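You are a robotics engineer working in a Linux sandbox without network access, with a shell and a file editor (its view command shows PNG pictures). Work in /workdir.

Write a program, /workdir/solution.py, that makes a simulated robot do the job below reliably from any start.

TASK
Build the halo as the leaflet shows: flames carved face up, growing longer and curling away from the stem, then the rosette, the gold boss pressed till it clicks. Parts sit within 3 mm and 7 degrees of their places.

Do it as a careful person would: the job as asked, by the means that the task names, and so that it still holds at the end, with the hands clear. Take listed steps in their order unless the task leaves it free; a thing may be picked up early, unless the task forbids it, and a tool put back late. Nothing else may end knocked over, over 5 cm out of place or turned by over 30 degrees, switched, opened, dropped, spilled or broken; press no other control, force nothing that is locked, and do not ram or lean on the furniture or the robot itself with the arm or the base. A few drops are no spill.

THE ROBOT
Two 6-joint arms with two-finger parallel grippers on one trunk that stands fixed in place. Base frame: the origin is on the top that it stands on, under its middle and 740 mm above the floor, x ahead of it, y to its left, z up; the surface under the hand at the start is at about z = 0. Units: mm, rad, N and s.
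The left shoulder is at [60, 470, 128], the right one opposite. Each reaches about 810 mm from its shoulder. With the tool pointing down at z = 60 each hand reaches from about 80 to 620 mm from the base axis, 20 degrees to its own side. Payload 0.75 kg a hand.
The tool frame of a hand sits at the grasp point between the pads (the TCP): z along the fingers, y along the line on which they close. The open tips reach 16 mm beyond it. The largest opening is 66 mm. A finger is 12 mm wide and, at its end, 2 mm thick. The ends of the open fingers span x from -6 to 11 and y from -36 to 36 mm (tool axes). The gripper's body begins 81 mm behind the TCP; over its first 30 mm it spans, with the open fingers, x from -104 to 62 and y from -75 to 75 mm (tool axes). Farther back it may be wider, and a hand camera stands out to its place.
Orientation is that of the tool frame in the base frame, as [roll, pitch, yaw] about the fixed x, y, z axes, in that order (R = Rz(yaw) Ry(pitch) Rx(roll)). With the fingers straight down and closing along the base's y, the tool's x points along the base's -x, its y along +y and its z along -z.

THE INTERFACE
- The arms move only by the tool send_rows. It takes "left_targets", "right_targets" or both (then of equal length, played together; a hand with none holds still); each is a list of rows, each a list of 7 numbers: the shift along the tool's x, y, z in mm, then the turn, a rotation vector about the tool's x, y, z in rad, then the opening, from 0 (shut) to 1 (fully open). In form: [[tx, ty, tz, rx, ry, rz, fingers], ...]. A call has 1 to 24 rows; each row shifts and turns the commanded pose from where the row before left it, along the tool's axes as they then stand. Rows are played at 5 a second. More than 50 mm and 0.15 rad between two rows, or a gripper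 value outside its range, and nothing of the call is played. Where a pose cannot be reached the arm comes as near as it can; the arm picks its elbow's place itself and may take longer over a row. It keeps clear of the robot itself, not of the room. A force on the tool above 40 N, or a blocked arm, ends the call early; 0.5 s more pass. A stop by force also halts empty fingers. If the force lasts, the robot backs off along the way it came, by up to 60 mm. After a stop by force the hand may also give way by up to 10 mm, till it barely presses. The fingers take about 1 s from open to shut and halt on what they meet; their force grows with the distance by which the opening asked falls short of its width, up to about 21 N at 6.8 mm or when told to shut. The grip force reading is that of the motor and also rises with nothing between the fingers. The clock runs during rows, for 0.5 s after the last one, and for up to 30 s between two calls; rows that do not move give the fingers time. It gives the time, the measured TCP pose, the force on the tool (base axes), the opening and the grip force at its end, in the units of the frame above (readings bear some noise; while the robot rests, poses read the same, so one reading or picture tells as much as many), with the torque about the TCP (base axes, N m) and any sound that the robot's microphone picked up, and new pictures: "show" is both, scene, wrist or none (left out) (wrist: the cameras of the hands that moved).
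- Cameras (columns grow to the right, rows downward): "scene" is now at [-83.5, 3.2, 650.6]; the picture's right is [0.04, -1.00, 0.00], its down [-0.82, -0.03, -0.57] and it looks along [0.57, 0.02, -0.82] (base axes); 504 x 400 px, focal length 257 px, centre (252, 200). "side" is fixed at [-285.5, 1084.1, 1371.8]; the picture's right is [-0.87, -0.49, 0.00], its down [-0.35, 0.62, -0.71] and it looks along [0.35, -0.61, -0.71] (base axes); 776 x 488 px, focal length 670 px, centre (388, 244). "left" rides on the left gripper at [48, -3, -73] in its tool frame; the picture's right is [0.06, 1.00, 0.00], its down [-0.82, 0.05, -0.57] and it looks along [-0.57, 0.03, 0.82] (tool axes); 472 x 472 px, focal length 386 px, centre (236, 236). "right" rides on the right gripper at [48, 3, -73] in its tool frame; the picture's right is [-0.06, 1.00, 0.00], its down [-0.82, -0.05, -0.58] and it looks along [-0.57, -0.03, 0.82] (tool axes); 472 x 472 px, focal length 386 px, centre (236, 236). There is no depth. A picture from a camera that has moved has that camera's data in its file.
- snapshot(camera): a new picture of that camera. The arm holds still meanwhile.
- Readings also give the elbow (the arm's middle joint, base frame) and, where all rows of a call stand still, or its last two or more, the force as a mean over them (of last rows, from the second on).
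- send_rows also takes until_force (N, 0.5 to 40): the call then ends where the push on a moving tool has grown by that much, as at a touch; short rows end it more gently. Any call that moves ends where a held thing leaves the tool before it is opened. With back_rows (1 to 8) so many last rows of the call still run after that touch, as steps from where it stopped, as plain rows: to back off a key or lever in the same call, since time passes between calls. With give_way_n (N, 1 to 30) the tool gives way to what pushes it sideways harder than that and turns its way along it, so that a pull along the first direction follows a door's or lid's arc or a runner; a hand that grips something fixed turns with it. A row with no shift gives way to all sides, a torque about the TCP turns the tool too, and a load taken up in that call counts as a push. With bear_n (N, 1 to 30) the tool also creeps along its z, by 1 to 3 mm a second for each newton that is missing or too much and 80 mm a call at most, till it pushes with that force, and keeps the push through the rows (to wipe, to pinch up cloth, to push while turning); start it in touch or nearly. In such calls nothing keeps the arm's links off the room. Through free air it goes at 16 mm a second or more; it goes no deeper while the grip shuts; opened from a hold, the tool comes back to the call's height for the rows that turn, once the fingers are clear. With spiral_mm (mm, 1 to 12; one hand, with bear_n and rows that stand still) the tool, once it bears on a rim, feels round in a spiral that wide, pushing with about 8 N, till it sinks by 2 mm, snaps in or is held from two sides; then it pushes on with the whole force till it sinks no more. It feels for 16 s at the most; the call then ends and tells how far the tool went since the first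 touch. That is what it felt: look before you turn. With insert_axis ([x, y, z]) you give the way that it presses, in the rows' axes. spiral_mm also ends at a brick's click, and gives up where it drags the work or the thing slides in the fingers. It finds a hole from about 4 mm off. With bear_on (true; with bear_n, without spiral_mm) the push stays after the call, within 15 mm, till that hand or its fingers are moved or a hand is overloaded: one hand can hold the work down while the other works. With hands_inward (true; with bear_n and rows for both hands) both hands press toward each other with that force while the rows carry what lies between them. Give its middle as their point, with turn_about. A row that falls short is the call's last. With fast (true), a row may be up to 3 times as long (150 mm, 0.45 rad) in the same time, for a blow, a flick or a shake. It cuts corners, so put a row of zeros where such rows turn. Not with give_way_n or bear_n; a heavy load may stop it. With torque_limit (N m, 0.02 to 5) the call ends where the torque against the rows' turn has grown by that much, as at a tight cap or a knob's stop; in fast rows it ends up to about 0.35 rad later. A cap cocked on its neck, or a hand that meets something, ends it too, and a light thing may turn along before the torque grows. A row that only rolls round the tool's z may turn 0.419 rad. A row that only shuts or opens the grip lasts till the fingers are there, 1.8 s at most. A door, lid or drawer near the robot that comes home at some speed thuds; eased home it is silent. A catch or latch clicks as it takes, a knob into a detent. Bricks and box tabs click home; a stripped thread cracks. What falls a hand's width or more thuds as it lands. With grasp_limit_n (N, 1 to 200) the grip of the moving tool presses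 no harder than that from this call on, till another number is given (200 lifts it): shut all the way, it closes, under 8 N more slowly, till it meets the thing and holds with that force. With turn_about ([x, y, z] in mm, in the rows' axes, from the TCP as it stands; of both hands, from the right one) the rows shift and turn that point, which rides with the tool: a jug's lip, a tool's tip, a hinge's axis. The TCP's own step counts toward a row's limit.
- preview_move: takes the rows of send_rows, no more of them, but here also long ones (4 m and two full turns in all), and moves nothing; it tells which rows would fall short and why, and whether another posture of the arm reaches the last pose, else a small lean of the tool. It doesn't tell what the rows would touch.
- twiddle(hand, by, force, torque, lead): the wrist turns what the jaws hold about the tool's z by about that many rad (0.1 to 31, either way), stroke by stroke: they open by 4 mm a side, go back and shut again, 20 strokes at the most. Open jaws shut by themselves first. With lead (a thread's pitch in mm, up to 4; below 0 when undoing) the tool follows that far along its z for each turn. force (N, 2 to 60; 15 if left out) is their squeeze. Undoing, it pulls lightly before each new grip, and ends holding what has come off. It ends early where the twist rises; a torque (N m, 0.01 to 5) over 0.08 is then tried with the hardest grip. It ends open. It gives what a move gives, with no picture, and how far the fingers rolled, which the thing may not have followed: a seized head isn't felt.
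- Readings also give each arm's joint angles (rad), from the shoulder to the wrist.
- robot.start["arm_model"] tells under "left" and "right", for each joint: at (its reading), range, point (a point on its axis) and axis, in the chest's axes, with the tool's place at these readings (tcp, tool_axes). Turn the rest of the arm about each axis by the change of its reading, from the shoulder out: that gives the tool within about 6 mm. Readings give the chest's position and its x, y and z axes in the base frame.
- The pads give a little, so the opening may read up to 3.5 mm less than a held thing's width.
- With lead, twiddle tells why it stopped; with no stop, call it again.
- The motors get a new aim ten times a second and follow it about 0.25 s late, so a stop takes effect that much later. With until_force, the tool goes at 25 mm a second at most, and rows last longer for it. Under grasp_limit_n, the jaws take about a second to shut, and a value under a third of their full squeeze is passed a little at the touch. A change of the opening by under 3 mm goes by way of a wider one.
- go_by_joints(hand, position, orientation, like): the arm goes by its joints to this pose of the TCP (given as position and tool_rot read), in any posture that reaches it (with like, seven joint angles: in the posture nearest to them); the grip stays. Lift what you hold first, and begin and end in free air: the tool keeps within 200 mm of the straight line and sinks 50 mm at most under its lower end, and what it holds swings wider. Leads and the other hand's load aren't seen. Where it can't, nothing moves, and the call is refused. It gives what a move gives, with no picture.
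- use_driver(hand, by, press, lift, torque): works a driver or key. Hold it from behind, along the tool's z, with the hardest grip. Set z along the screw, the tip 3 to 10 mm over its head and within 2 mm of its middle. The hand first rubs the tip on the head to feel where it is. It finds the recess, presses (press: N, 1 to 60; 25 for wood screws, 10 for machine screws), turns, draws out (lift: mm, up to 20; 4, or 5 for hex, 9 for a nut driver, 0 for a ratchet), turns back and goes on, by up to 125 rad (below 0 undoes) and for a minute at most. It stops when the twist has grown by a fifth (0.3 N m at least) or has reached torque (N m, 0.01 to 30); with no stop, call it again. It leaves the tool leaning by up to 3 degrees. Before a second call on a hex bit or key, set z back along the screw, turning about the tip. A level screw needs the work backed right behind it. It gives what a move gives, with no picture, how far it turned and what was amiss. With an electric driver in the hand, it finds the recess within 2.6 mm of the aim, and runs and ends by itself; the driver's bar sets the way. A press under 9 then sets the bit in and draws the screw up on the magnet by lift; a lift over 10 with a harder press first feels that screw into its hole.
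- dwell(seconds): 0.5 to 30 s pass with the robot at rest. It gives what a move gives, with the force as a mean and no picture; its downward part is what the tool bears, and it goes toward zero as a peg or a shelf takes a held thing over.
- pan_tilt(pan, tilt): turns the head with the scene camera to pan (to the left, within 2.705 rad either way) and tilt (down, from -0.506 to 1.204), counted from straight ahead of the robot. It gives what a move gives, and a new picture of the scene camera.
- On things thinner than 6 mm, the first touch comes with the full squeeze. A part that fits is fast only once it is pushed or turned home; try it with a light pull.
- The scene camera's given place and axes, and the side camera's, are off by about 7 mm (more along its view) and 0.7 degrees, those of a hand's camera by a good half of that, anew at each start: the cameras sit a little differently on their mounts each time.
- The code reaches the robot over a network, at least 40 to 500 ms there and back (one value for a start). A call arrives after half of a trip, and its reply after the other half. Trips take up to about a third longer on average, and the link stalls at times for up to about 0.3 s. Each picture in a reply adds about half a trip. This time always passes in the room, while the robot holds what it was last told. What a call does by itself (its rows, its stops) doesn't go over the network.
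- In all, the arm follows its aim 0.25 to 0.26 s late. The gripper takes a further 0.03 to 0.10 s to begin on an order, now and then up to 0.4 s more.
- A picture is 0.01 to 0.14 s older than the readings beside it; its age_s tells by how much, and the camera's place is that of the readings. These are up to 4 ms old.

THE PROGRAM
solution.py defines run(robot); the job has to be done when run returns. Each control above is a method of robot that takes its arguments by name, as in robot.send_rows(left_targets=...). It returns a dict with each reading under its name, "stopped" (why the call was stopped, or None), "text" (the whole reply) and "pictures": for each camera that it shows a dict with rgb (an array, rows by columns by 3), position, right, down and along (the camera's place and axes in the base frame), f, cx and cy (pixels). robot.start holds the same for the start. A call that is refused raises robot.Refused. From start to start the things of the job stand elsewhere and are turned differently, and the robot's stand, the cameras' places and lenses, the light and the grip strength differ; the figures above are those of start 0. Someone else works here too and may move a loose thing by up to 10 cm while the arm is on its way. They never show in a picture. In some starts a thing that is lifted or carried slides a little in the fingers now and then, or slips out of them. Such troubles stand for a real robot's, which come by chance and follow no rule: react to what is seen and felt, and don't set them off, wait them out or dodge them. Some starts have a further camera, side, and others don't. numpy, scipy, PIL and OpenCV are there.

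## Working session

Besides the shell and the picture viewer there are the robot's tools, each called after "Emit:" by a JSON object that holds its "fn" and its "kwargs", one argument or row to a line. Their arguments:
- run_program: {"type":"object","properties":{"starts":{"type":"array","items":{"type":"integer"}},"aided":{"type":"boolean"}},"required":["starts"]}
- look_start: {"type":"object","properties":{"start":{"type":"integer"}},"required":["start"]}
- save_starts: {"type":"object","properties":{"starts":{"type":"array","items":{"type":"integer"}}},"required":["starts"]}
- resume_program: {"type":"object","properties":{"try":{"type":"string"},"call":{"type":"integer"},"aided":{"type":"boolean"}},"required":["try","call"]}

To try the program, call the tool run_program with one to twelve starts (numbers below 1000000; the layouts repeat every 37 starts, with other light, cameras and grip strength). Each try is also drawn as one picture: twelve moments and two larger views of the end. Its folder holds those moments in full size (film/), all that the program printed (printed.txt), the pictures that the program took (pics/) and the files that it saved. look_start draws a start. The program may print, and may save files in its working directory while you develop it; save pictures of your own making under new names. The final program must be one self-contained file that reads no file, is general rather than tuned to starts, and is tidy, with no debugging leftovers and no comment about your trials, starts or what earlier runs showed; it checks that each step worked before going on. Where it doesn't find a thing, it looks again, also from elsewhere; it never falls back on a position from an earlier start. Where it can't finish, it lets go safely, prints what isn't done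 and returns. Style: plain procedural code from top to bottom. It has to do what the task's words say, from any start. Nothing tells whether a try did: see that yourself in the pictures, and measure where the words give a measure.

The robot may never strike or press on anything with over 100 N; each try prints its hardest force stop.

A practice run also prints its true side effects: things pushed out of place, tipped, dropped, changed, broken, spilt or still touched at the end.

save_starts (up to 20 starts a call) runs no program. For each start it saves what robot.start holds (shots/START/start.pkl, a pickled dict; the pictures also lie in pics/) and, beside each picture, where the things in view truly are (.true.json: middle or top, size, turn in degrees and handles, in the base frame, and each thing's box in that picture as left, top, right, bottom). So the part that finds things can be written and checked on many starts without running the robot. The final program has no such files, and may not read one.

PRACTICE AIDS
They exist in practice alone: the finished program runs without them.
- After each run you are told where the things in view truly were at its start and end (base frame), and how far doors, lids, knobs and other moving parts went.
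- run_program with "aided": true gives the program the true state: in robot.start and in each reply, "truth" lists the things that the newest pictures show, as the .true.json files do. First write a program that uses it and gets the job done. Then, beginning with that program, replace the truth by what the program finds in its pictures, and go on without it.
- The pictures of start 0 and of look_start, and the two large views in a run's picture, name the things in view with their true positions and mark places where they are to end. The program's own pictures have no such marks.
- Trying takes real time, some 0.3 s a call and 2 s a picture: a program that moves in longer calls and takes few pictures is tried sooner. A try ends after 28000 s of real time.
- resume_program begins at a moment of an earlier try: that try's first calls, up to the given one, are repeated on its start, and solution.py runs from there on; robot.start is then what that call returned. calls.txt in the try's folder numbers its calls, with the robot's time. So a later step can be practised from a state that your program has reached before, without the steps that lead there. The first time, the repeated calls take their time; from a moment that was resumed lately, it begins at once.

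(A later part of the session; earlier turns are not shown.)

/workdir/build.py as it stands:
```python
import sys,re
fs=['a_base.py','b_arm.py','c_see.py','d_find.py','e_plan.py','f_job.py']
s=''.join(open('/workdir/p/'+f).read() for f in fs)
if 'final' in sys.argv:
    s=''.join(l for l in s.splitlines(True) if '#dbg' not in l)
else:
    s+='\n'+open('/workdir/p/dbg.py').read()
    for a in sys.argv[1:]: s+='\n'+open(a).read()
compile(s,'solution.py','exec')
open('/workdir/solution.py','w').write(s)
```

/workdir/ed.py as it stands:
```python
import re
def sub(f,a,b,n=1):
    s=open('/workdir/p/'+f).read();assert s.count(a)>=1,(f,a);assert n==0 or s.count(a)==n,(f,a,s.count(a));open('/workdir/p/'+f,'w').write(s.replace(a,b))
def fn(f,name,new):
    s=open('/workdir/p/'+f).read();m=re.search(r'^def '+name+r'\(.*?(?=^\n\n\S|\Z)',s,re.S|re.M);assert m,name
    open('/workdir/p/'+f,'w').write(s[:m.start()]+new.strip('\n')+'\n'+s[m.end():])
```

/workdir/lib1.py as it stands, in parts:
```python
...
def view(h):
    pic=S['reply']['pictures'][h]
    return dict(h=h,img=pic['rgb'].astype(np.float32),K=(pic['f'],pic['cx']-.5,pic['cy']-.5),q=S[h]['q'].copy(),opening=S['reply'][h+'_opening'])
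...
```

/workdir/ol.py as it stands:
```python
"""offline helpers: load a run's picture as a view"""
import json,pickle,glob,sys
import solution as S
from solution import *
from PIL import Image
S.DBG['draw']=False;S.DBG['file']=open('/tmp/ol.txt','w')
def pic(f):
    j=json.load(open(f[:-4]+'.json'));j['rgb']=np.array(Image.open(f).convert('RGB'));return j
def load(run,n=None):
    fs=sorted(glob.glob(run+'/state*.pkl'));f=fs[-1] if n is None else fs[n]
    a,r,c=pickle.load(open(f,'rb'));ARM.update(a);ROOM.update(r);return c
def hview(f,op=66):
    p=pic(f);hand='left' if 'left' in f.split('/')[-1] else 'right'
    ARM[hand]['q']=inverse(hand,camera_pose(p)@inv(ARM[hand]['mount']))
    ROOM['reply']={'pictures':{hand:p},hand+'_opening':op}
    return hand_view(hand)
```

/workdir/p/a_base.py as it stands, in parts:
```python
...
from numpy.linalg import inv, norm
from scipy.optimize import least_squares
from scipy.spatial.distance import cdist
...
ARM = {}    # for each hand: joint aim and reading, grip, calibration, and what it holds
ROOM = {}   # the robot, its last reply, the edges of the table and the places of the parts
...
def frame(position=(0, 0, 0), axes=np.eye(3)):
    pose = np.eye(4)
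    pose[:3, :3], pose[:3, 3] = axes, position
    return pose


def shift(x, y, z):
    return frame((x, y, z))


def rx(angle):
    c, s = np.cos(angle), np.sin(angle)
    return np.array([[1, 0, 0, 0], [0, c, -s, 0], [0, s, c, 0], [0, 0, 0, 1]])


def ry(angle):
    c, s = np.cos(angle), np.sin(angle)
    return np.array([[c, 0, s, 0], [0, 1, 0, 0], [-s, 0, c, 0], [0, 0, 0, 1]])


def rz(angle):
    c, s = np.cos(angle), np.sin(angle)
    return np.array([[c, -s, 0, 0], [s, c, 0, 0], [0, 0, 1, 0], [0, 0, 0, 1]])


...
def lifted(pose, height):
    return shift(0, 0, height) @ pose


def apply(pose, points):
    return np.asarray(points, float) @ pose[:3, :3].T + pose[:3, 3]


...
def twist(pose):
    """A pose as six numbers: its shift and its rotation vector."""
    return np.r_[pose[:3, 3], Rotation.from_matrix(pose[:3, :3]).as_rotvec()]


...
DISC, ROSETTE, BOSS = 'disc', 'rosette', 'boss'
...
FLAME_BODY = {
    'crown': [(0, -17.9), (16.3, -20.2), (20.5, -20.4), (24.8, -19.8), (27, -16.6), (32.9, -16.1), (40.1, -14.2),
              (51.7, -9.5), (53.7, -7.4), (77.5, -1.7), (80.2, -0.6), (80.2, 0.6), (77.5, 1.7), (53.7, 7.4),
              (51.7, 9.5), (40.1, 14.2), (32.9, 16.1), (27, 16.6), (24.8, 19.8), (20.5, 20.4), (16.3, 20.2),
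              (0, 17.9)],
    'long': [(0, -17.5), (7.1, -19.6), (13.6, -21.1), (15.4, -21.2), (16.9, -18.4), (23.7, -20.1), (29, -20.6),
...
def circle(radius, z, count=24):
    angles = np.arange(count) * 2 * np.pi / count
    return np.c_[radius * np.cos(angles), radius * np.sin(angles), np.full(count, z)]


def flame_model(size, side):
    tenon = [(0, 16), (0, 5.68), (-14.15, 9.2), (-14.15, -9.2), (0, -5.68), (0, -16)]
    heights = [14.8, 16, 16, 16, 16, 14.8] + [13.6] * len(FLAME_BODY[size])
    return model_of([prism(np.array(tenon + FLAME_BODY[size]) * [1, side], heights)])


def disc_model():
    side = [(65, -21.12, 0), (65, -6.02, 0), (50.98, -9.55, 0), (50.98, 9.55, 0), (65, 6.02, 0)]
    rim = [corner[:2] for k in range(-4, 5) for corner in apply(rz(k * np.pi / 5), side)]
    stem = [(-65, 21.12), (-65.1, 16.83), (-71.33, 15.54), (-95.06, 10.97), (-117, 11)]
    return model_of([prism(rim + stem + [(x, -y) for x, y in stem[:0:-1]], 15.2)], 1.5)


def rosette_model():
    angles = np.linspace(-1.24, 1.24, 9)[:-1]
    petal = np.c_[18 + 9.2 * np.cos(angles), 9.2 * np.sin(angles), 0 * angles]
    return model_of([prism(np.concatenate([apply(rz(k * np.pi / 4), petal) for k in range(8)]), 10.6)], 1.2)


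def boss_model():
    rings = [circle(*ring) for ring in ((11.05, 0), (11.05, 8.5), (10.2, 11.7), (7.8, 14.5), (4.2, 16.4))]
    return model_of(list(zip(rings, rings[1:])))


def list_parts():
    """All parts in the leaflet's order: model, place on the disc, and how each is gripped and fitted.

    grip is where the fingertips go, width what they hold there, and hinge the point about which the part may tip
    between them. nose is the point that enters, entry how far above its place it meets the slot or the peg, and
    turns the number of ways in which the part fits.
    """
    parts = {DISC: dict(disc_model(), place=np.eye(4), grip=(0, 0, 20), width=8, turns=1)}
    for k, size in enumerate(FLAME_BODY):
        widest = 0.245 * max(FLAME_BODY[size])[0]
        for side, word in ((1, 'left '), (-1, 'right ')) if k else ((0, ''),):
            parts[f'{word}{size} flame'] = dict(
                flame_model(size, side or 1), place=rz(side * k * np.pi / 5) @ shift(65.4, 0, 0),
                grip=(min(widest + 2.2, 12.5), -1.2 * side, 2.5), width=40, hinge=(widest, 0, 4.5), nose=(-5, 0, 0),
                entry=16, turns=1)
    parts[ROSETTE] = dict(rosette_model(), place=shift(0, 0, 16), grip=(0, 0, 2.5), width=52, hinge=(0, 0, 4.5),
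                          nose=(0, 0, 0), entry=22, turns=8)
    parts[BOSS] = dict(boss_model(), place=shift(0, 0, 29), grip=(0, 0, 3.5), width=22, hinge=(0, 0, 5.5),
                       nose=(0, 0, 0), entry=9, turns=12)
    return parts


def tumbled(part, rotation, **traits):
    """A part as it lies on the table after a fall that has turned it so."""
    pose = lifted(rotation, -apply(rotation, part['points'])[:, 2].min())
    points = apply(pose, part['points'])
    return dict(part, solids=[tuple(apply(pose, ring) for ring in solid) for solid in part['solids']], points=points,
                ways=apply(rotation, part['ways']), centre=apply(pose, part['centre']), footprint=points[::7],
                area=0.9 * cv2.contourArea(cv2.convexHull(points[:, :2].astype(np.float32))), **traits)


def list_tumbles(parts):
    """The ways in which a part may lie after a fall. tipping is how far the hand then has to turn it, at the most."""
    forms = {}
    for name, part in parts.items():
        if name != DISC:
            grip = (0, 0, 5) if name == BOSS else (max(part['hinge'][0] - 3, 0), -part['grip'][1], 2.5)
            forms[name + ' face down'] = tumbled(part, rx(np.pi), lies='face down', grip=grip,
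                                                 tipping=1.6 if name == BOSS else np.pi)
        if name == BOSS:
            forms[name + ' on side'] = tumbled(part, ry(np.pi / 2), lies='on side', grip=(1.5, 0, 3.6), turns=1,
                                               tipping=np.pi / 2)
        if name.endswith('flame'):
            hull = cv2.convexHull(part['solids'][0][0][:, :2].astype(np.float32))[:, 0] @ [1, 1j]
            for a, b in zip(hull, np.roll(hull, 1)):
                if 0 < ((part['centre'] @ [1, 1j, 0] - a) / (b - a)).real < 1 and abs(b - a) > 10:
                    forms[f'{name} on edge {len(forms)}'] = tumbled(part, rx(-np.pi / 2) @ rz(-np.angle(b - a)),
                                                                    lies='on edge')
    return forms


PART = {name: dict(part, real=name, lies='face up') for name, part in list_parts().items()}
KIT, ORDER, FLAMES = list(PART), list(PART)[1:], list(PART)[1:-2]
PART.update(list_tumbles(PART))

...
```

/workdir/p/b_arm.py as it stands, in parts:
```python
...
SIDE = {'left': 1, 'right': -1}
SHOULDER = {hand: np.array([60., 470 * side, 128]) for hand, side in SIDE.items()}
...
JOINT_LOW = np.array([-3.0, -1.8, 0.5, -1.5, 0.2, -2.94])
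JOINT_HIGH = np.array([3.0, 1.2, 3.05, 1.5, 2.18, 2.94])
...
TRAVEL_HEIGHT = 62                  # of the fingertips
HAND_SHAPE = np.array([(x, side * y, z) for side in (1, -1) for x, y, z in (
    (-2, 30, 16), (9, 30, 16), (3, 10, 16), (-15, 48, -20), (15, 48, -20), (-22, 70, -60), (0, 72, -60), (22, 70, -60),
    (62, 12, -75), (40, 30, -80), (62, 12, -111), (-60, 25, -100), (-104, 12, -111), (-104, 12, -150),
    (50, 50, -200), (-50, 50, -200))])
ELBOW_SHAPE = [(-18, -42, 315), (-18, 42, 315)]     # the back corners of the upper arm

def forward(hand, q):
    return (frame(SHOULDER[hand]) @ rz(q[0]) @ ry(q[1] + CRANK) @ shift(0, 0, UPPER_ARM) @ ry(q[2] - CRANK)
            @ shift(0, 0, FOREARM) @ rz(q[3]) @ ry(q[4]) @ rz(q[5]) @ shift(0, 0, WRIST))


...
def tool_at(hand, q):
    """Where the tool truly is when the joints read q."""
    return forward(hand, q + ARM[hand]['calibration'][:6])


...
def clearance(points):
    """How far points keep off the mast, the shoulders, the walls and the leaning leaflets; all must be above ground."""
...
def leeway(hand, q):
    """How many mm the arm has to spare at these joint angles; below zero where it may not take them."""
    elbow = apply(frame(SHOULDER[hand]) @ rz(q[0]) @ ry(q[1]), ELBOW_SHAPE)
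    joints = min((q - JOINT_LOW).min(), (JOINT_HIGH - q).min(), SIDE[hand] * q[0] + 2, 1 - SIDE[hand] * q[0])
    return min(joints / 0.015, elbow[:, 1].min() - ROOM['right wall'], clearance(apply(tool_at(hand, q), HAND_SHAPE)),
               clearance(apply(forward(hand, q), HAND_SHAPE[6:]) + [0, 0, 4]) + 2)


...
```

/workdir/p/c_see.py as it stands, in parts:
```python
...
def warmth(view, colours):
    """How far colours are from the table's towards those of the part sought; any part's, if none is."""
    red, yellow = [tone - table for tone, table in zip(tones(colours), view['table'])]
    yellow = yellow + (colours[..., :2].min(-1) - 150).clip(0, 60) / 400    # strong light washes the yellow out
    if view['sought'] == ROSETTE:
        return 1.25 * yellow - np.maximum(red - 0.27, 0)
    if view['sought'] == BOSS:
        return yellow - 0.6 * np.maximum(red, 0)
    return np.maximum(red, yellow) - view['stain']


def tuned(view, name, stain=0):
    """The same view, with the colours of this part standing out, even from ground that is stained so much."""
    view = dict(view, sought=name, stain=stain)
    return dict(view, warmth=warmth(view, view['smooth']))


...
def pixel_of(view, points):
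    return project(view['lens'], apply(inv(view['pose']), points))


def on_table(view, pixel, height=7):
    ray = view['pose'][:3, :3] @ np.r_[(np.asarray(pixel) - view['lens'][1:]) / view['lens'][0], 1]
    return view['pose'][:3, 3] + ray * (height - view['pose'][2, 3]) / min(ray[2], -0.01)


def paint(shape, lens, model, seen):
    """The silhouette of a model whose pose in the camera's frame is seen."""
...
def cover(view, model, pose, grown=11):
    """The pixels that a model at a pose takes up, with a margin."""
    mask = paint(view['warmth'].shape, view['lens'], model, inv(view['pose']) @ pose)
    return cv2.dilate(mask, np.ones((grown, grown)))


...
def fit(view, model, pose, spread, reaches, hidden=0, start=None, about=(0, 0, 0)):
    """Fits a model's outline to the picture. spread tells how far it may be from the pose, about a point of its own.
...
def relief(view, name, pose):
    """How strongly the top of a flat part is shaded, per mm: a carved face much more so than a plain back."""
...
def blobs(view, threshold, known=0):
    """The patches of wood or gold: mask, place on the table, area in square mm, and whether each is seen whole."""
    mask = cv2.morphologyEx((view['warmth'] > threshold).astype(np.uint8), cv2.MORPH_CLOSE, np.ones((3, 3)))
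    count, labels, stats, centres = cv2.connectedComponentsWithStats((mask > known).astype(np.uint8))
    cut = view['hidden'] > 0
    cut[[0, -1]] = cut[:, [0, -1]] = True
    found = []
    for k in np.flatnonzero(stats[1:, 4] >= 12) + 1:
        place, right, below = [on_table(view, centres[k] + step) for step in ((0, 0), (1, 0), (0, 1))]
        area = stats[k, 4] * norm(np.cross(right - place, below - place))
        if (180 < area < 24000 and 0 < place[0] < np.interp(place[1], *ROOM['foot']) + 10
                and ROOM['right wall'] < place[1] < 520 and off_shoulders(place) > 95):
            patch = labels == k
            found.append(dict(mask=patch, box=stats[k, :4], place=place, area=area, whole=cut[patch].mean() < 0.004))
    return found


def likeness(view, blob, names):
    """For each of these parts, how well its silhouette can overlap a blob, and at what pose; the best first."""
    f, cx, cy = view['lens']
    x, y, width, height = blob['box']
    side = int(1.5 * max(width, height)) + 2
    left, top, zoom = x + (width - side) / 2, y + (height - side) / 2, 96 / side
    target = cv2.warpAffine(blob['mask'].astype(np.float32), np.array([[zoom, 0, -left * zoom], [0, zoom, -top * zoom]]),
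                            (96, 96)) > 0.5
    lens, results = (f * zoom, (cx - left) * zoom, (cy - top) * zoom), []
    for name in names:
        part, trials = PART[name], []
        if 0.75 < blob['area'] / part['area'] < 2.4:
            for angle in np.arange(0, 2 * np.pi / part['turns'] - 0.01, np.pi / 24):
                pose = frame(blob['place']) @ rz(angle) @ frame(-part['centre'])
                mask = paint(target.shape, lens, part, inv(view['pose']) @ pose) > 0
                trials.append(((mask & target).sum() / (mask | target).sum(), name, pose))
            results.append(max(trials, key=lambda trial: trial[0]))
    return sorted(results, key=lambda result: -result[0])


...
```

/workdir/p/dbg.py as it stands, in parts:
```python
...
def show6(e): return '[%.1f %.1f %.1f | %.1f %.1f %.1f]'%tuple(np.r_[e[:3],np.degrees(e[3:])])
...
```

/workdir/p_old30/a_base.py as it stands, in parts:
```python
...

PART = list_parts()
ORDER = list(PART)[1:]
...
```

View /workdir/v/m.png

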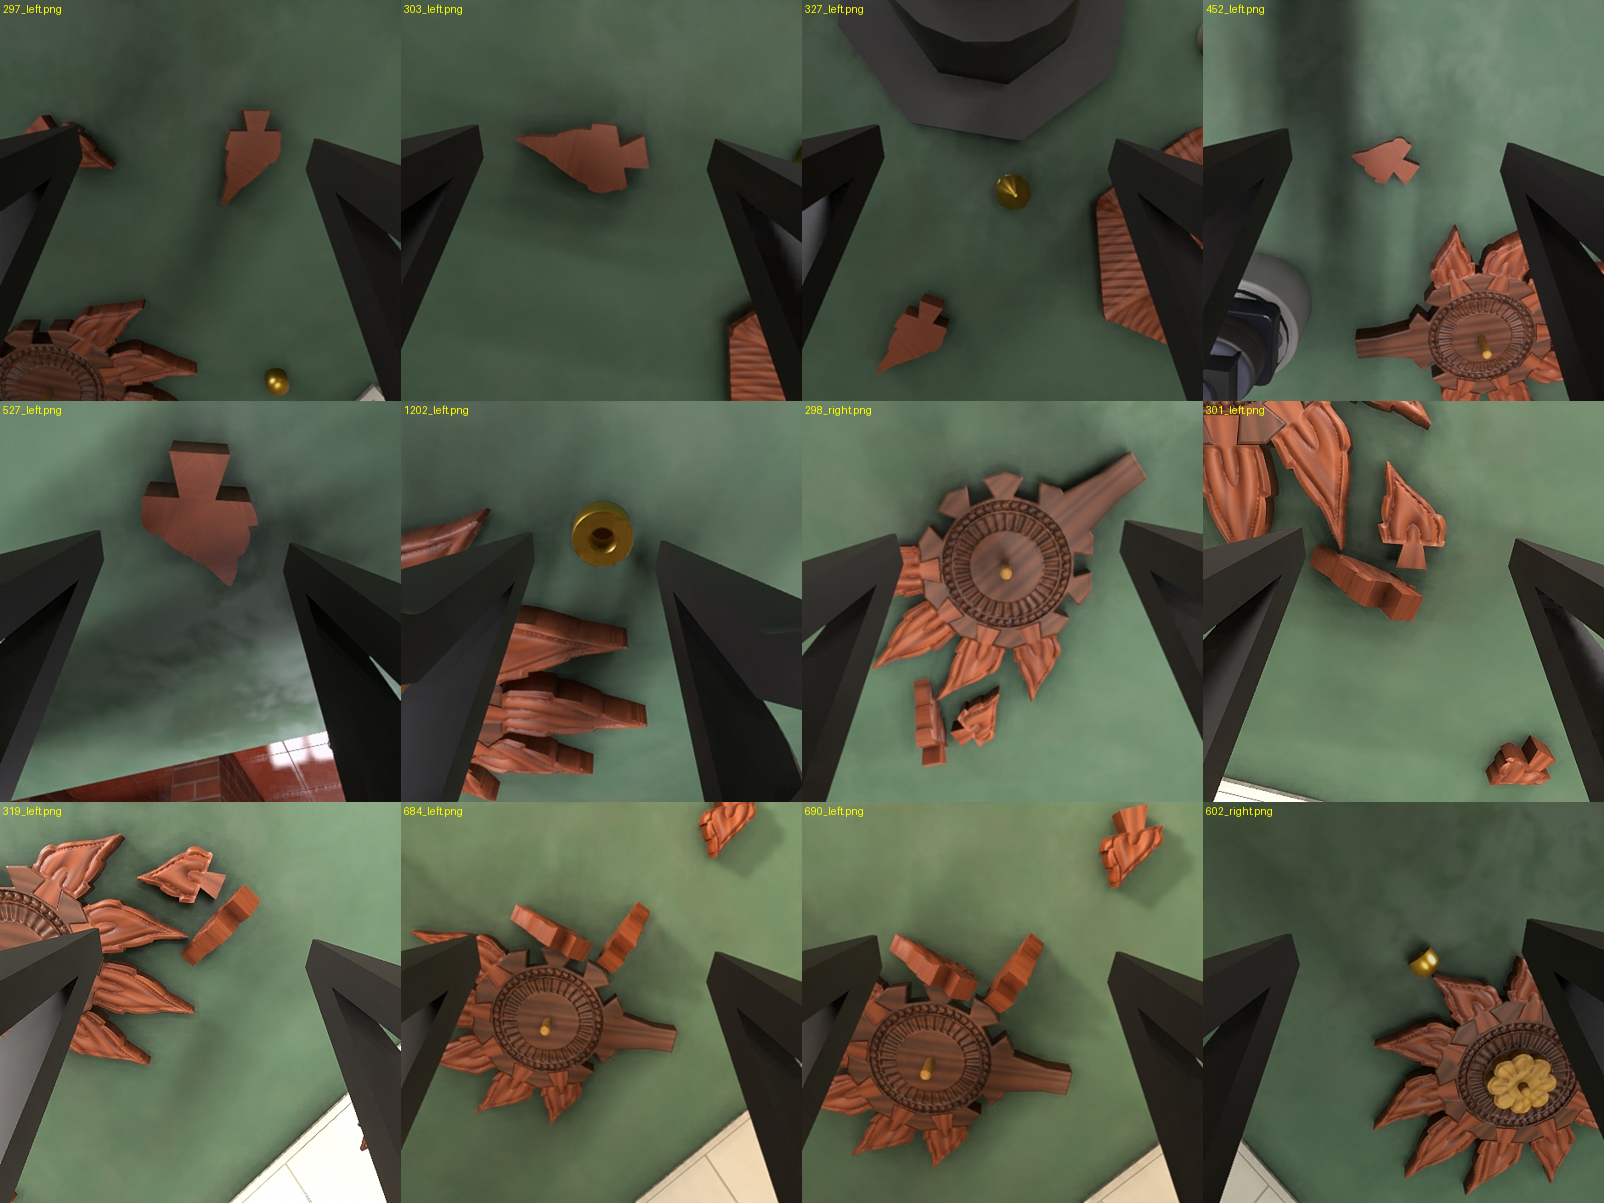

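```bash
cd /workdir; cat > /tmp/ed1.py <<'E'
from ed import *
# ---- parts
fn('a_base.py','list_parts','''
def list_parts():
    """All parts in the leaflet's order: model, place on the disc, and how each is gripped and fitted.

    grip is where the fingertips go, width what they hold there, sides from how many ways they may come, and hinge
    the point about which the part may tip between them. nose is the point that enters, entry how far above its
    place it meets the slot or the peg, and turns the number of ways in which the part fits.
    """
    parts = {DISC: dict(disc_model(), place=np.eye(4), grip=(0, 0, 20), width=8, sides=12, turns=1)}
    for k, size in enumerate(FLAME_BODY):
        widest = 0.245 * max(FLAME_BODY[size])[0]
        for side, word in ((1, 'left '), (-1, 'right ')) if k else ((0, ''),):
            parts[f'{word}{size} flame'] = dict(
                flame_model(size, side or 1), place=rz(side * k * np.pi / 5) @ shift(65.4, 0, 0),
                grip=(min(widest + 2.2, 12.5), -1.2 * side, 2.5), width=40, sides=2, hinge=(widest, 0, 4.5),
                nose=(-5, 0, 0), entry=16, turns=1)
    parts[ROSETTE] = dict(rosette_model(), place=shift(0, 0, 16), grip=(0, 0, 2.5), width=52, sides=8,
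                          hinge=(0, 0, 4.5), nose=(0, 0, 0), entry=22, turns=8)
    parts[BOSS] = dict(boss_model(), place=shift(0, 0, 29), grip=(0, 0, 3.5), width=22, sides=12, hinge=(0, 0, 5.5),
                       nose=(0, 0, 0), entry=9, turns=12)
    return {name: dict(part, real=name, lies='face up', pitch=0) for name, part in parts.items()}
''')
fn('a_base.py','tumbled','''
def tumbled(part, rotation, **traits):
    """A part as it lies on the table after a fall that has turned it so."""
    pose = lifted(rotation, -apply(rotation, part['points'])[:, 2].min())
    points = apply(pose, part['points'])
    return dict(part, solids=[tuple(apply(pose, ring) for ring in solid) for solid in part['solids']], points=points,
                ways=apply(rotation, part['ways']), centre=apply(pose, part['centre']), footprint=points[::7], **traits)
''')
fn('a_base.py','list_tumbles','''
def list_tumbles(parts):
    """The other ways in which the parts may lie after a fall.

    pitch is how the hand leans to take such a part, and tipping how far it turns the part before it lets go.
    """
    forms = {BOSS + ' on side': tumbled(parts[BOSS], ry(np.pi / 2), lies='on side', grip=(2, 0, 4), sides=2, turns=1,
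                                        pitch=0.75, tipping=np.pi / 2)}
    for name in ORDER:
        part = parts[name]
        grip = (0, 0, 5) if name == BOSS else (max(part['hinge'][0] - 3, 0), -part['grip'][1], 2.5)
        forms[name + ' face down'] = tumbled(part, rx(np.pi), lies='face down', grip=grip, pitch=0.75,
                                             tipping=np.pi / 2 if name == BOSS else 2)
    for name in FLAMES:
        part = parts[name]
        hull = cv2.convexHull(part['solids'][0][0][:, :2].astype(np.float32))[:, 0] @ [1, 1j]
        for k, (a, b) in enumerate(zip(hull, np.roll(hull, 1))):
            if 0 < ((part['centre'] @ [1, 1j, 0] - a) / (b - a)).real < 1 and abs(b - a) > 10:
                form = tumbled(part, rx(-np.pi / 2) @ rz(-np.angle(b - a)), lies='on edge', area=0.55 * part['area'],
                               width=14.5, tipping=0.6)
                forms[f'{name} on edge {k}'] = dict(form, grip=(*form['centre'][:2], max(form['centre'][2], 20)))
    return forms
''')
sub('a_base.py',"PART = {name: dict(part, real=name, lies='face up') for name, part in list_parts().items()}","PART = list_parts()")
# ---- arm
sub('b_arm.py','''HAND_SHAPE = np.array([(x, side * y, z) for side in (1, -1) for x, y, z in (
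    (-2, 30, 16), (9, 30, 16), (3, 10, 16), (-15, 48, -20), (15, 48, -20), (-22, 70, -60), (0, 72, -60), (22, 70, -60),
    (62, 12, -75), (40, 30, -80), (62, 12, -111), (-60, 25, -100), (-104, 12, -111), (-104, 12, -150),
    (50, 50, -200), (-50, 50, -200))])
''','''HAND_SHAPE = np.array([(x, side * y, z) for x, y, z in (
    (-2, 30, 16), (9, 30, 16), (3, 10, 16), (-15, 48, -20), (15, 48, -20), (-22, 70, -60), (0, 72, -60), (22, 70, -60),
    (62, 12, -75), (40, 30, -80), (62, 12, -111), (-60, 25, -100), (-104, 12, -111), (-104, 12, -150),
    (50, 50, -200), (-50, 50, -200)) for side in (1, -1)])
BODY_SHAPE = HAND_SHAPE[HAND_SHAPE[:, 2] < -50]
''')
sub('b_arm.py',"clearance(apply(forward(hand, q), HAND_SHAPE[6:]) + [0, 0, 4]) + 2)","clearance(apply(forward(hand, q), HAND_SHAPE[6:]) + [0, 0, 20]) + 2)") if 0 else None
E
python3 /tmp/ed1.py; sed -n 75,90p p/b_arm.py; cat > /tmp/x.py <<'E'
from ol import *
for n,p in PART.items():
    if n not in KIT and 'right' not in n: print(n,p['centre'],np.array(p['grip']),p['points'][:,2].max().round(1),round(p['area']))
E
python3 build.py; python3 /tmp/x.py
```

```text
def clearance(points):
    """How far points keep off the mast, the shoulders, the walls and the leaning leaflets; all must be above ground."""
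    x, y, z = points.T
    mast = np.hypot(x + 0.3 * np.maximum(z - 95, 0), y) - np.interp(z, (20, 40), (54, 32))
    shoulder = off_shoulders(points) - np.interp(z, (100, 135), (101, 62))
    behind = np.minimum(np.interp(y, *ROOM['foot']) + 0.5 * z, ROOM['back wall']) - x - 8
    return min(mast.min(), shoulder.min(), behind.min(), y.min() - ROOM['right wall'] - 8, 10 * (z.min() + 9))


def leeway(hand, q):
    """How many mm the arm has to spare at these joint angles; below zero where it may not take them."""
    elbow = apply(frame(SHOULDER[hand]) @ rz(q[0]) @ ry(q[1]), ELBOW_SHAPE)
    joints = min((q - JOINT_LOW).min(), (JOINT_HIGH - q).min(), SIDE[hand] * q[0] + 2, 1 - SIDE[hand] * q[0])
    return min(joints / 0.015, elbow[:, 1].min() - ROOM['right wall'], clearance(apply(tool_at(hand, q), HAND_SHAPE)),
               clearance(apply(forward(hand, q), HAND_SHAPE[6:]) + [0, 0, 4]) + 2)

boss on side [ 7. -0. 11.] [2 0 4] 22.0 379
crown flame face down [25. -0.  9.] [16.6  0.   2.5] 16.0 2198
left long flame face down [20.1  4.1  9. ] [13.5  1.2  2.5] 16.0 1838
left medium flame face down [15.6  3.6  9. ] [10.5  1.2  2.5] 16.0 1536
left short flame face down [11.9  3.   9. ] [7.9 1.2 2.5] 16.0 1304
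left tiny flame face down [7.6 2.3 9. ] [5.1 1.2 2.5] 16.0 1016
rosette face down [ 0.  -0.   3.6] [0.  0.  2.5] 10.6 2078
boss face down [-0.  -0.   9.4] [0 0 5] 16.4 379
crown flame on edge 1 [ 0.   7.  39.1] [ 0.   7.  39.1] 94.4 1209
crown flame on edge 6 [-23.6   7.   18.7] [-23.6   7.   20. ] 43.7 1209
crown flame on edge 10 [23.6  7.  18.7] [23.6  7.  20. ] 43.7 1209
left long flame on edge 1 [-4.1  7.  34.2] [-4.1  7.  34.2] 81.4 1011
left long flame on edge 5 [-20.3   7.   17.6] [-20.3   7.   20. ] 39.5 1011
left long flame on edge 7 [17.3  7.  17.6] [17.3  7.  20. ] 44.9 1011
left medium flame on edge 1 [-3.6  7.  29.8] [-3.6  7.  29.8] 69.0 845
left medium flame on edge 5 [-15.7   7.   17.6] [-15.7   7.   20. ] 39.6 845
left medium flame on edge 8 [13.3  7.  16.8] [13.3  7.  20. ] 42.4 845
left short flame on edge 0 [ 8.6  7.  24. ] [ 8.6  7.  24. ] 54.5 717
left short flame on edge 1 [-3.  7. 26.] [-3.  7. 26.] 58.4 717
left short flame on edge 6 [-11.7   7.   18.1] [-11.7   7.   20. ] 40.5 717
left short flame on edge 8 [ 9.9  7.  16. ] [ 9.9  7.  20. ] 40.1 717
left tiny flame on edge 0 [ 5.3  7.  21.1] [ 5.3  7.  21.1] 45.0 559
left tiny flame on edge 1 [-2.3  7.  21.8] [-2.3  7.  21.8] 47.2 559
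left tiny flame on edge 2 [-7.7  7.  17.4] [-7.7  7.  20. ] 36.3 559
left tiny flame on edge 5 [-6.9  7.  18.1] [-6.9  7.  20. ] 40.0 559
left tiny flame on edge 8 [ 6.2  7.  14.7] [ 6.2  7.  20. ] 36.6 559
```

```bash
cd /workdir; cat > /tmp/ed2.py <<'E'
from ed import *
fn('b_arm.py','leeway','''
def leeway(hand, q):
    """How many mm the arm has to spare at these joint angles; below zero where it may not take them."""
    elbow = apply(frame(SHOULDER[hand]) @ rz(q[0]) @ ry(q[1]), ELBOW_SHAPE)
    joints = min((q - JOINT_LOW).min(), (JOINT_HIGH - q).min(), SIDE[hand] * q[0] + 2, 1 - SIDE[hand] * q[0])
    body = apply(forward(hand, q), BODY_SHAPE)      # where the robot itself believes the gripper's body to be
    return min(joints / 0.015, elbow[:, 1].min() - ROOM['right wall'], clearance(apply(tool_at(hand, q), HAND_SHAPE)),
               clearance(body + [0, 0, 4]) + 2, body[:, 2].min())
''')
# ---- vision
sub('c_see.py',"    if view['sought'] == ROSETTE:","    if view['sought'] == ROSETTE:")
sub('c_see.py',"view = dict(view, sought=name, stain=stain)","view = dict(view, sought=name and PART[name]['real'], stain=stain)")
fn('c_see.py','likeness','''
def over(view, blob, name):
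    """The place of a part's centre, if a blob shows that part."""
    return on_table(view, pixel_of(view, blob['place']), PART[name]['centre'][2])


def likeness(view, blob, names):
    """For each of these parts, how well its silhouette can overlap a blob, and at what pose; the best first."""
    f, cx, cy = view['lens']
    x, y, width, height = blob['box']
    side = int(1.5 * max(width, height)) + 2
    left, top, zoom = x + (width - side) / 2, y + (height - side) / 2, 96 / side
    target = cv2.warpAffine(blob['mask'].astype(np.float32), np.array([[zoom, 0, -left * zoom], [0, zoom, -top * zoom]]),
                            (96, 96)) > 0.5
    lens, results = (f * zoom, (cx - left) * zoom, (cy - top) * zoom), []
    for name in names:
        part, place, trials = PART[name], over(view, blob, name), []
        if 0.75 < blob['area'] / part['area'] < 2.4:
            for angle in np.arange(0, 2 * np.pi / part['turns'] - 0.01, np.pi / 24):
                pose = frame(place) @ rz(angle) @ frame(-part['centre'])
                mask = paint(target.shape, lens, part, inv(view['pose']) @ pose) > 0
                trials.append(((mask & target).sum() / (mask | target).sum(), name, pose))
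            results.append(max(trials, key=lambda trial: trial[0]))
    return sorted(results, key=lambda result: -result[0])
''')
E
python3 /tmp/ed2.py; python3 build.py; cat > /tmp/x.py <<'E'
from ol import *
def hole(view,pose):
    g=view['smooth'].sum(2)
    c=cover(view,dict(solids=[(circle(2.5,16.4),)*2]),pose,1)>0
    r=(cover(view,dict(solids=[(circle(9.5,16.4),)*2]),pose,1)>cover(view,dict(solids=[(circle(6.5,16.4),)*2]),pose,1))
    return np.median(g[c])/np.median(g[r]), np.median(view['warmth'][c]), np.median(view['warmth'][r])
def show(run,pics,real,n=None):
    load(run,n)
    for h in SIDE: ARM[h]['barred']=[]
    for f in pics:
        v=hview(f'{run}/pics/{f}.png');v=tuned(v,real)
        for b in blobs(v,.17):
            if not b['whole']: continue
            L=likeness(v,b,KIT+[k for k in PART if PART[k]['real']==real and k!=real])[:4]
            for o,name,pose in L:
                fd=fit(v,PART[name],pose,(6,6,4,.02,.02,.2),(6,4,3,2,2))
                m=cover(v,PART[name],fd['pose'],1)>0;o2=(m&b['mask']).sum()/(m|b['mask']).sum()
                if o2+fd['share']>1.3: print(f,'h%.0f'%v['pose'][2,3],b['place'][:2],name,'%.2f %.2f %.2f'%(o,o2,fd['share']),fd['count'],'z %.1f'%fd['pose'][2,3],'relief %.3f'%relief(v,name,fd['pose']) if real!=BOSS else '%.2f %.2f %.2f'%hole(v,fd['pose']))
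show('runs/031_start12',['297_left','303_left','327_left'],'right medium flame')
show('runs/029_start19',['452_left','527_left'],'left tiny flame',2)
show('runs/029_start19',['1202_left'],BOSS)
show('runs/029_start17',['599_right','602_right','611_right'],BOSS)
E
python3 /tmp/x.py
```

```text
297_left h251 [229.5 271.2] right medium flame face down 0.90 0.96 0.88 192 z -1.8 relief 0.008
297_left h251 [229.5 271.2] left medium flame 0.90 0.96 0.88 189 z 1.8 relief 0.008
297_left h251 [229.5 271.2] left long flame 0.80 0.85 0.49 126 z -7.5 relief 0.008
297_left h251 [380.3 108.6] boss 0.87 0.88 1.00 189 z -2.3 relief 0.149
303_left h199 [228.9 270.2] right medium flame face down 0.89 0.97 0.88 179 z -0.2 relief 0.015
303_left h199 [228.9 270.2] left medium flame 0.89 0.96 0.84 172 z 1.5 relief 0.015
303_left h199 [228.9 270.2] left long flame 0.81 0.86 0.50 119 z -6.1 relief 0.015
327_left h262 [181.1 399.9] boss 0.70 0.92 0.96 182 z 47.8 relief 0.036
327_left h262 [229.3 269.6] right medium flame face down 0.91 0.96 0.95 293 z 0.5 relief 0.006
327_left h262 [229.3 269.6] left medium flame 0.90 0.96 0.87 268 z 2.6 relief 0.006
327_left h262 [229.3 269.6] left short flame 0.84 0.84 0.58 174 z 0.1 relief 0.006
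327_left h262 [229.3 269.6] left long flame 0.84 0.93 0.67 213 z -6.2 relief 0.006
452_left h265 [ 92.2 149.1] right tiny flame 0.91 0.94 0.85 134 z -6.8 relief 0.009
452_left h265 [ 92.2 149.1] left tiny flame face down 0.91 0.95 0.88 141 z -5.9 relief 0.009
527_left h122 [ 94.2 150.5] right tiny flame 0.85 0.93 0.53 104 z 1.0 relief 0.016
527_left h122 [ 94.2 150.5] left tiny flame face down 0.85 0.97 0.96 200 z -0.4 relief 0.016
1202_left h124 [271.8 139. ] boss 0.89 0.88 0.92 135 z 5.8 0.49 0.34 0.28
1202_left h124 [271.8 139. ] boss on side 0.89 0.87 0.59 57 z 4.2 0.87 0.30 0.14
1202_left h124 [271.8 139. ] boss face down 0.87 0.87 0.99 149 z 0.1 0.36 0.23 0.30
599_right h251 [ 230.5 -123.4] boss 0.65 0.64 0.71 133 z 1.4 2.60 0.20 0.15
611_right h259 [ 232.7 -124.3] boss on side 0.62 0.59 0.79 130 z -2.8 3.17 0.14 0.16
```

```bash
cd /workdir; cat > /tmp/x.py <<'E'
from ol import *
load('runs/029_start17')
out=[]
for f in ['599_right','602_right','611_right']:
    v=tuned(hview(f'runs/029_start17/pics/{f}.png'),BOSS)
    c=pixel_of(v,np.array([238,-124,10.])).astype(int)
    im=v['image'][max(c[1]-40,0):c[1]+40,max(c[0]-40,0):c[0]+40];w=v['warmth'][max(c[1]-40,0):c[1]+40,max(c[0]-40,0):c[0]+40]
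    im=cv2.resize(im,(400,400),interpolation=cv2.INTER_CUBIC).clip(0,255);w=cv2.resize(w,(400,400))
    out.append(np.vstack([im,np.dstack([(w>.17)*255,(w>.11)*255,w.clip(0,.4)*600])]))
load('runs/029_start19')
v=tuned(hview('runs/029_start19/pics/1202_left.png'),BOSS)
im=v['image'][100:220,180:300];w=v['warmth'][100:220,180:300]
im=cv2.resize(im,(400,400),interpolation=cv2.INTER_CUBIC).clip(0,255);w=cv2.resize(w,(400,400))
out.append(np.vstack([im,np.dstack([(w>.17)*255,(w>.11)*255,w.clip(0,.4)*600])]))
cv2.imwrite('v/m.png',np.hstack(out).astype(np.uint8)[...,::-1])
E
python3 /tmp/x.py
```

```text
(no output)
```

View /workdir/v/m.png

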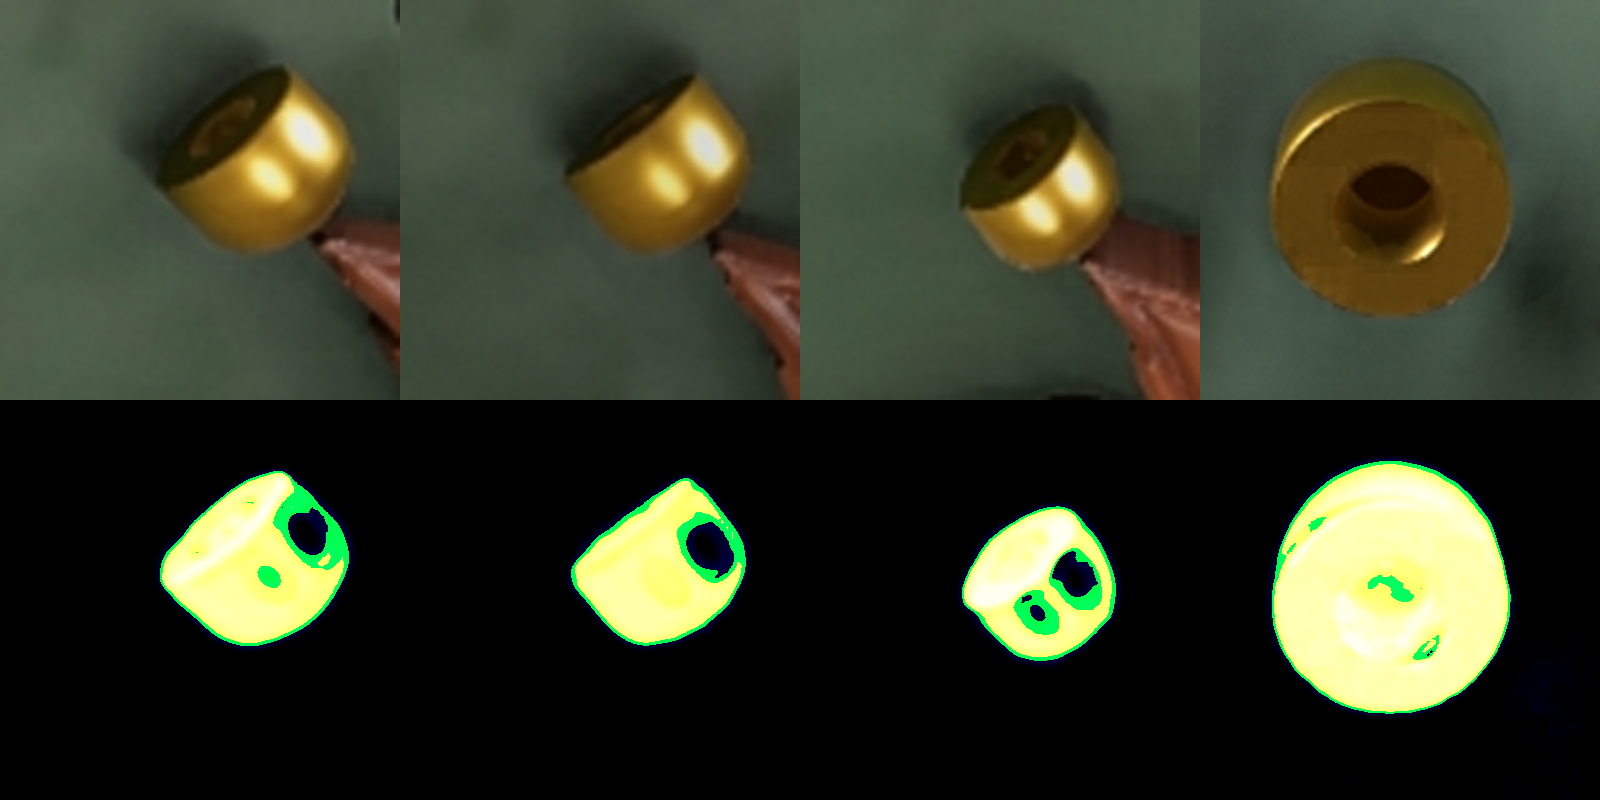

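```bash
cd /workdir; cat > /tmp/ed3.py <<'E'
from ed import *
sub('c_see.py',"            patch = labels == k\n","            patch = binary_fill_holes(labels == k)\n")
sub('a_base.py',"from scipy.optimize import","from scipy.ndimage import binary_fill_holes\nfrom scipy.optimize import")
E
python3 /tmp/ed3.py; python3 build.py; cat > /tmp/x.py <<'E'
from ol import *
load('runs/029_start17')
out=[]
for f in ['599_right','602_right','611_right']:
    v=tuned(hview(f'runs/029_start17/pics/{f}.png'),BOSS)
    c=pixel_of(v,np.array([238,-124,10.])).astype(int)
    for b in blobs(v,.17):
        print(f,b['place'],b['area'],b['whole'],b['box'])
        if norm(b['place'][:2]-[238,-124])>20: continue
        col=[]
        for o,name,pose in likeness(v,b,[BOSS,'boss on side','boss face down']):
            fd=fit(v,PART[name],pose,(6,6,4,.02,.02,.2),(6,4,3,2,2))
            m=cover(v,PART[name],fd['pose'],1)>0;o2=(m&b['mask']).sum()/(m|b['mask']).sum()
            print('  ',name,round(o,2),round(o2,2),round(fd['share'],2),fd['count'],show6(twist(fd['pose'])))
            im=v['image'].copy();im[...,2]+=100*m;im[...,0]+=60*b['mask']
            col.append(cv2.resize(im[c[1]-40:c[1]+40,c[0]-40:c[0]+40],(240,240),interpolation=cv2.INTER_NEAREST).clip(0,255))
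        out.append(np.hstack(col))
cv2.imwrite('v/m.png',np.vstack(out).astype(np.uint8)[...,::-1])
E
python3 /tmp/x.py
```

```text
599_right [ 230.5 -123.4    7. ] 307.21063576290567 True [328 189  37  34]
   boss on side 0.72 0.7 0.33 20 [224.2 -124.3 0.1 | -0.0 -0.3 -8.6]
   boss 0.67 0.65 0.71 133 [229.7 -123.6 1.4 | 0.5 -0.2 -2.3]
   boss face down 0.63 0.64 0.48 83 [229.8 -124.9 -3.3 | -0.1 0.1 4.8]
602_right [ 230.4 -124.     7. ] 252.8975447855984 True [243 172  33  33]Traceback (most recent call last):
  File "/tmp/x.py", line 17, in <module>
    out.append(np.hstack(col))
               ~~~~~~~~~^^^^^
    return _nx.concatenate(arrs, 1, dtype=dtype, casting=casting)
           ~~~~~~~~~~~~~~~^^^^^^^^^^^^^^^^^^^^^^^^^^^^^^^^^^^^^^^
ValueError: need at least one array to concatenate
```

View /workdir/v/m.png

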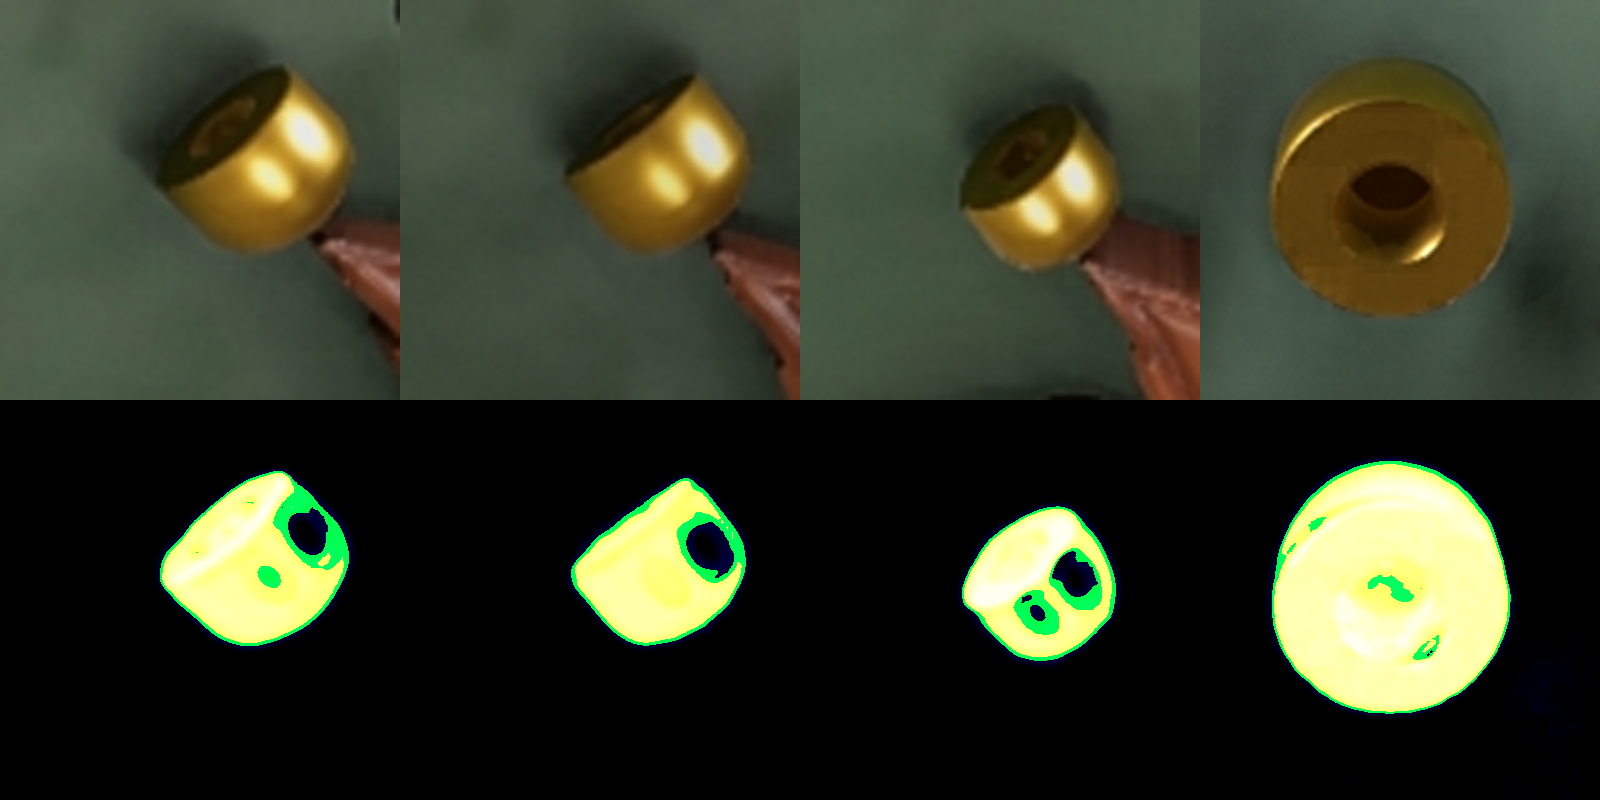

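```bash
cd /workdir; cat > /tmp/ed3.py <<'E'
from ed import *
sub('c_see.py',"            patch = binary_fill_holes(labels == k)\n","""            patch = labels == k
            if view['sought'] == BOSS:      # highlights leave gaps in the gold
                hull = cv2.convexHull(np.argwhere(patch)[:, ::-1].astype(np.int32))
                patch = cv2.fillConvexPoly(patch.astype(np.uint8), hull, 1) > 0
                area *= patch.sum() / stats[k, 4]
""")
sub('a_base.py',"from scipy.ndimage import binary_fill_holes\n","")
sub('a_base.py',"pitch=0.75, tipping=np.pi / 2)}","area=320, pitch=0.75, tipping=np.pi / 2)}")
E
python3 /tmp/ed3.py; python3 build.py; python3 /tmp/x.py
```

```text
599_right [ 230.5 -123.4    7. ] 362.60228992265286 True [328 189  37  34]
   boss on side 0.82 0.81 0.84 132 [228.2 -126.5 -10.6 | -0.4 0.4 81.5]
   boss 0.77 0.76 0.71 133 [229.7 -123.6 1.4 | 0.5 -0.2 -2.3]
   boss face down 0.73 0.75 0.48 83 [229.8 -124.9 -3.3 | -0.1 0.1 4.8]
602_right [ 230.4 -124.     7. ] 312.65758105342815 True [243 172  33  33]
   boss on side 0.8 0.79 0.79 63 [229.2 -130.6 -4.2 | 0.0 0.0 89.2]
   boss 0.73 0.71 0.84 164 [229.7 -124.8 0.4 | -0.4 -0.8 7.1]
   boss face down 0.68 0.66 0.38 58 [229.6 -124.9 2.1 | 0.3 0.2 8.1]
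611_right [ 232.7 -124.3    7. ] 444.73025872654716 True [199 354  29  29]
   boss on side 0.82 0.8 0.79 130 [225.9 -123.9 -2.8 | -0.1 0.3 3.1]
   boss 0.77 0.76 0.69 130 [233.8 -122.7 0.1 | 0.1 0.3 -4.4]
   boss face down 0.75 0.76 0.71 125 [232.3 -123.6 -3.5 | 0.2 0.2 2.6]
```

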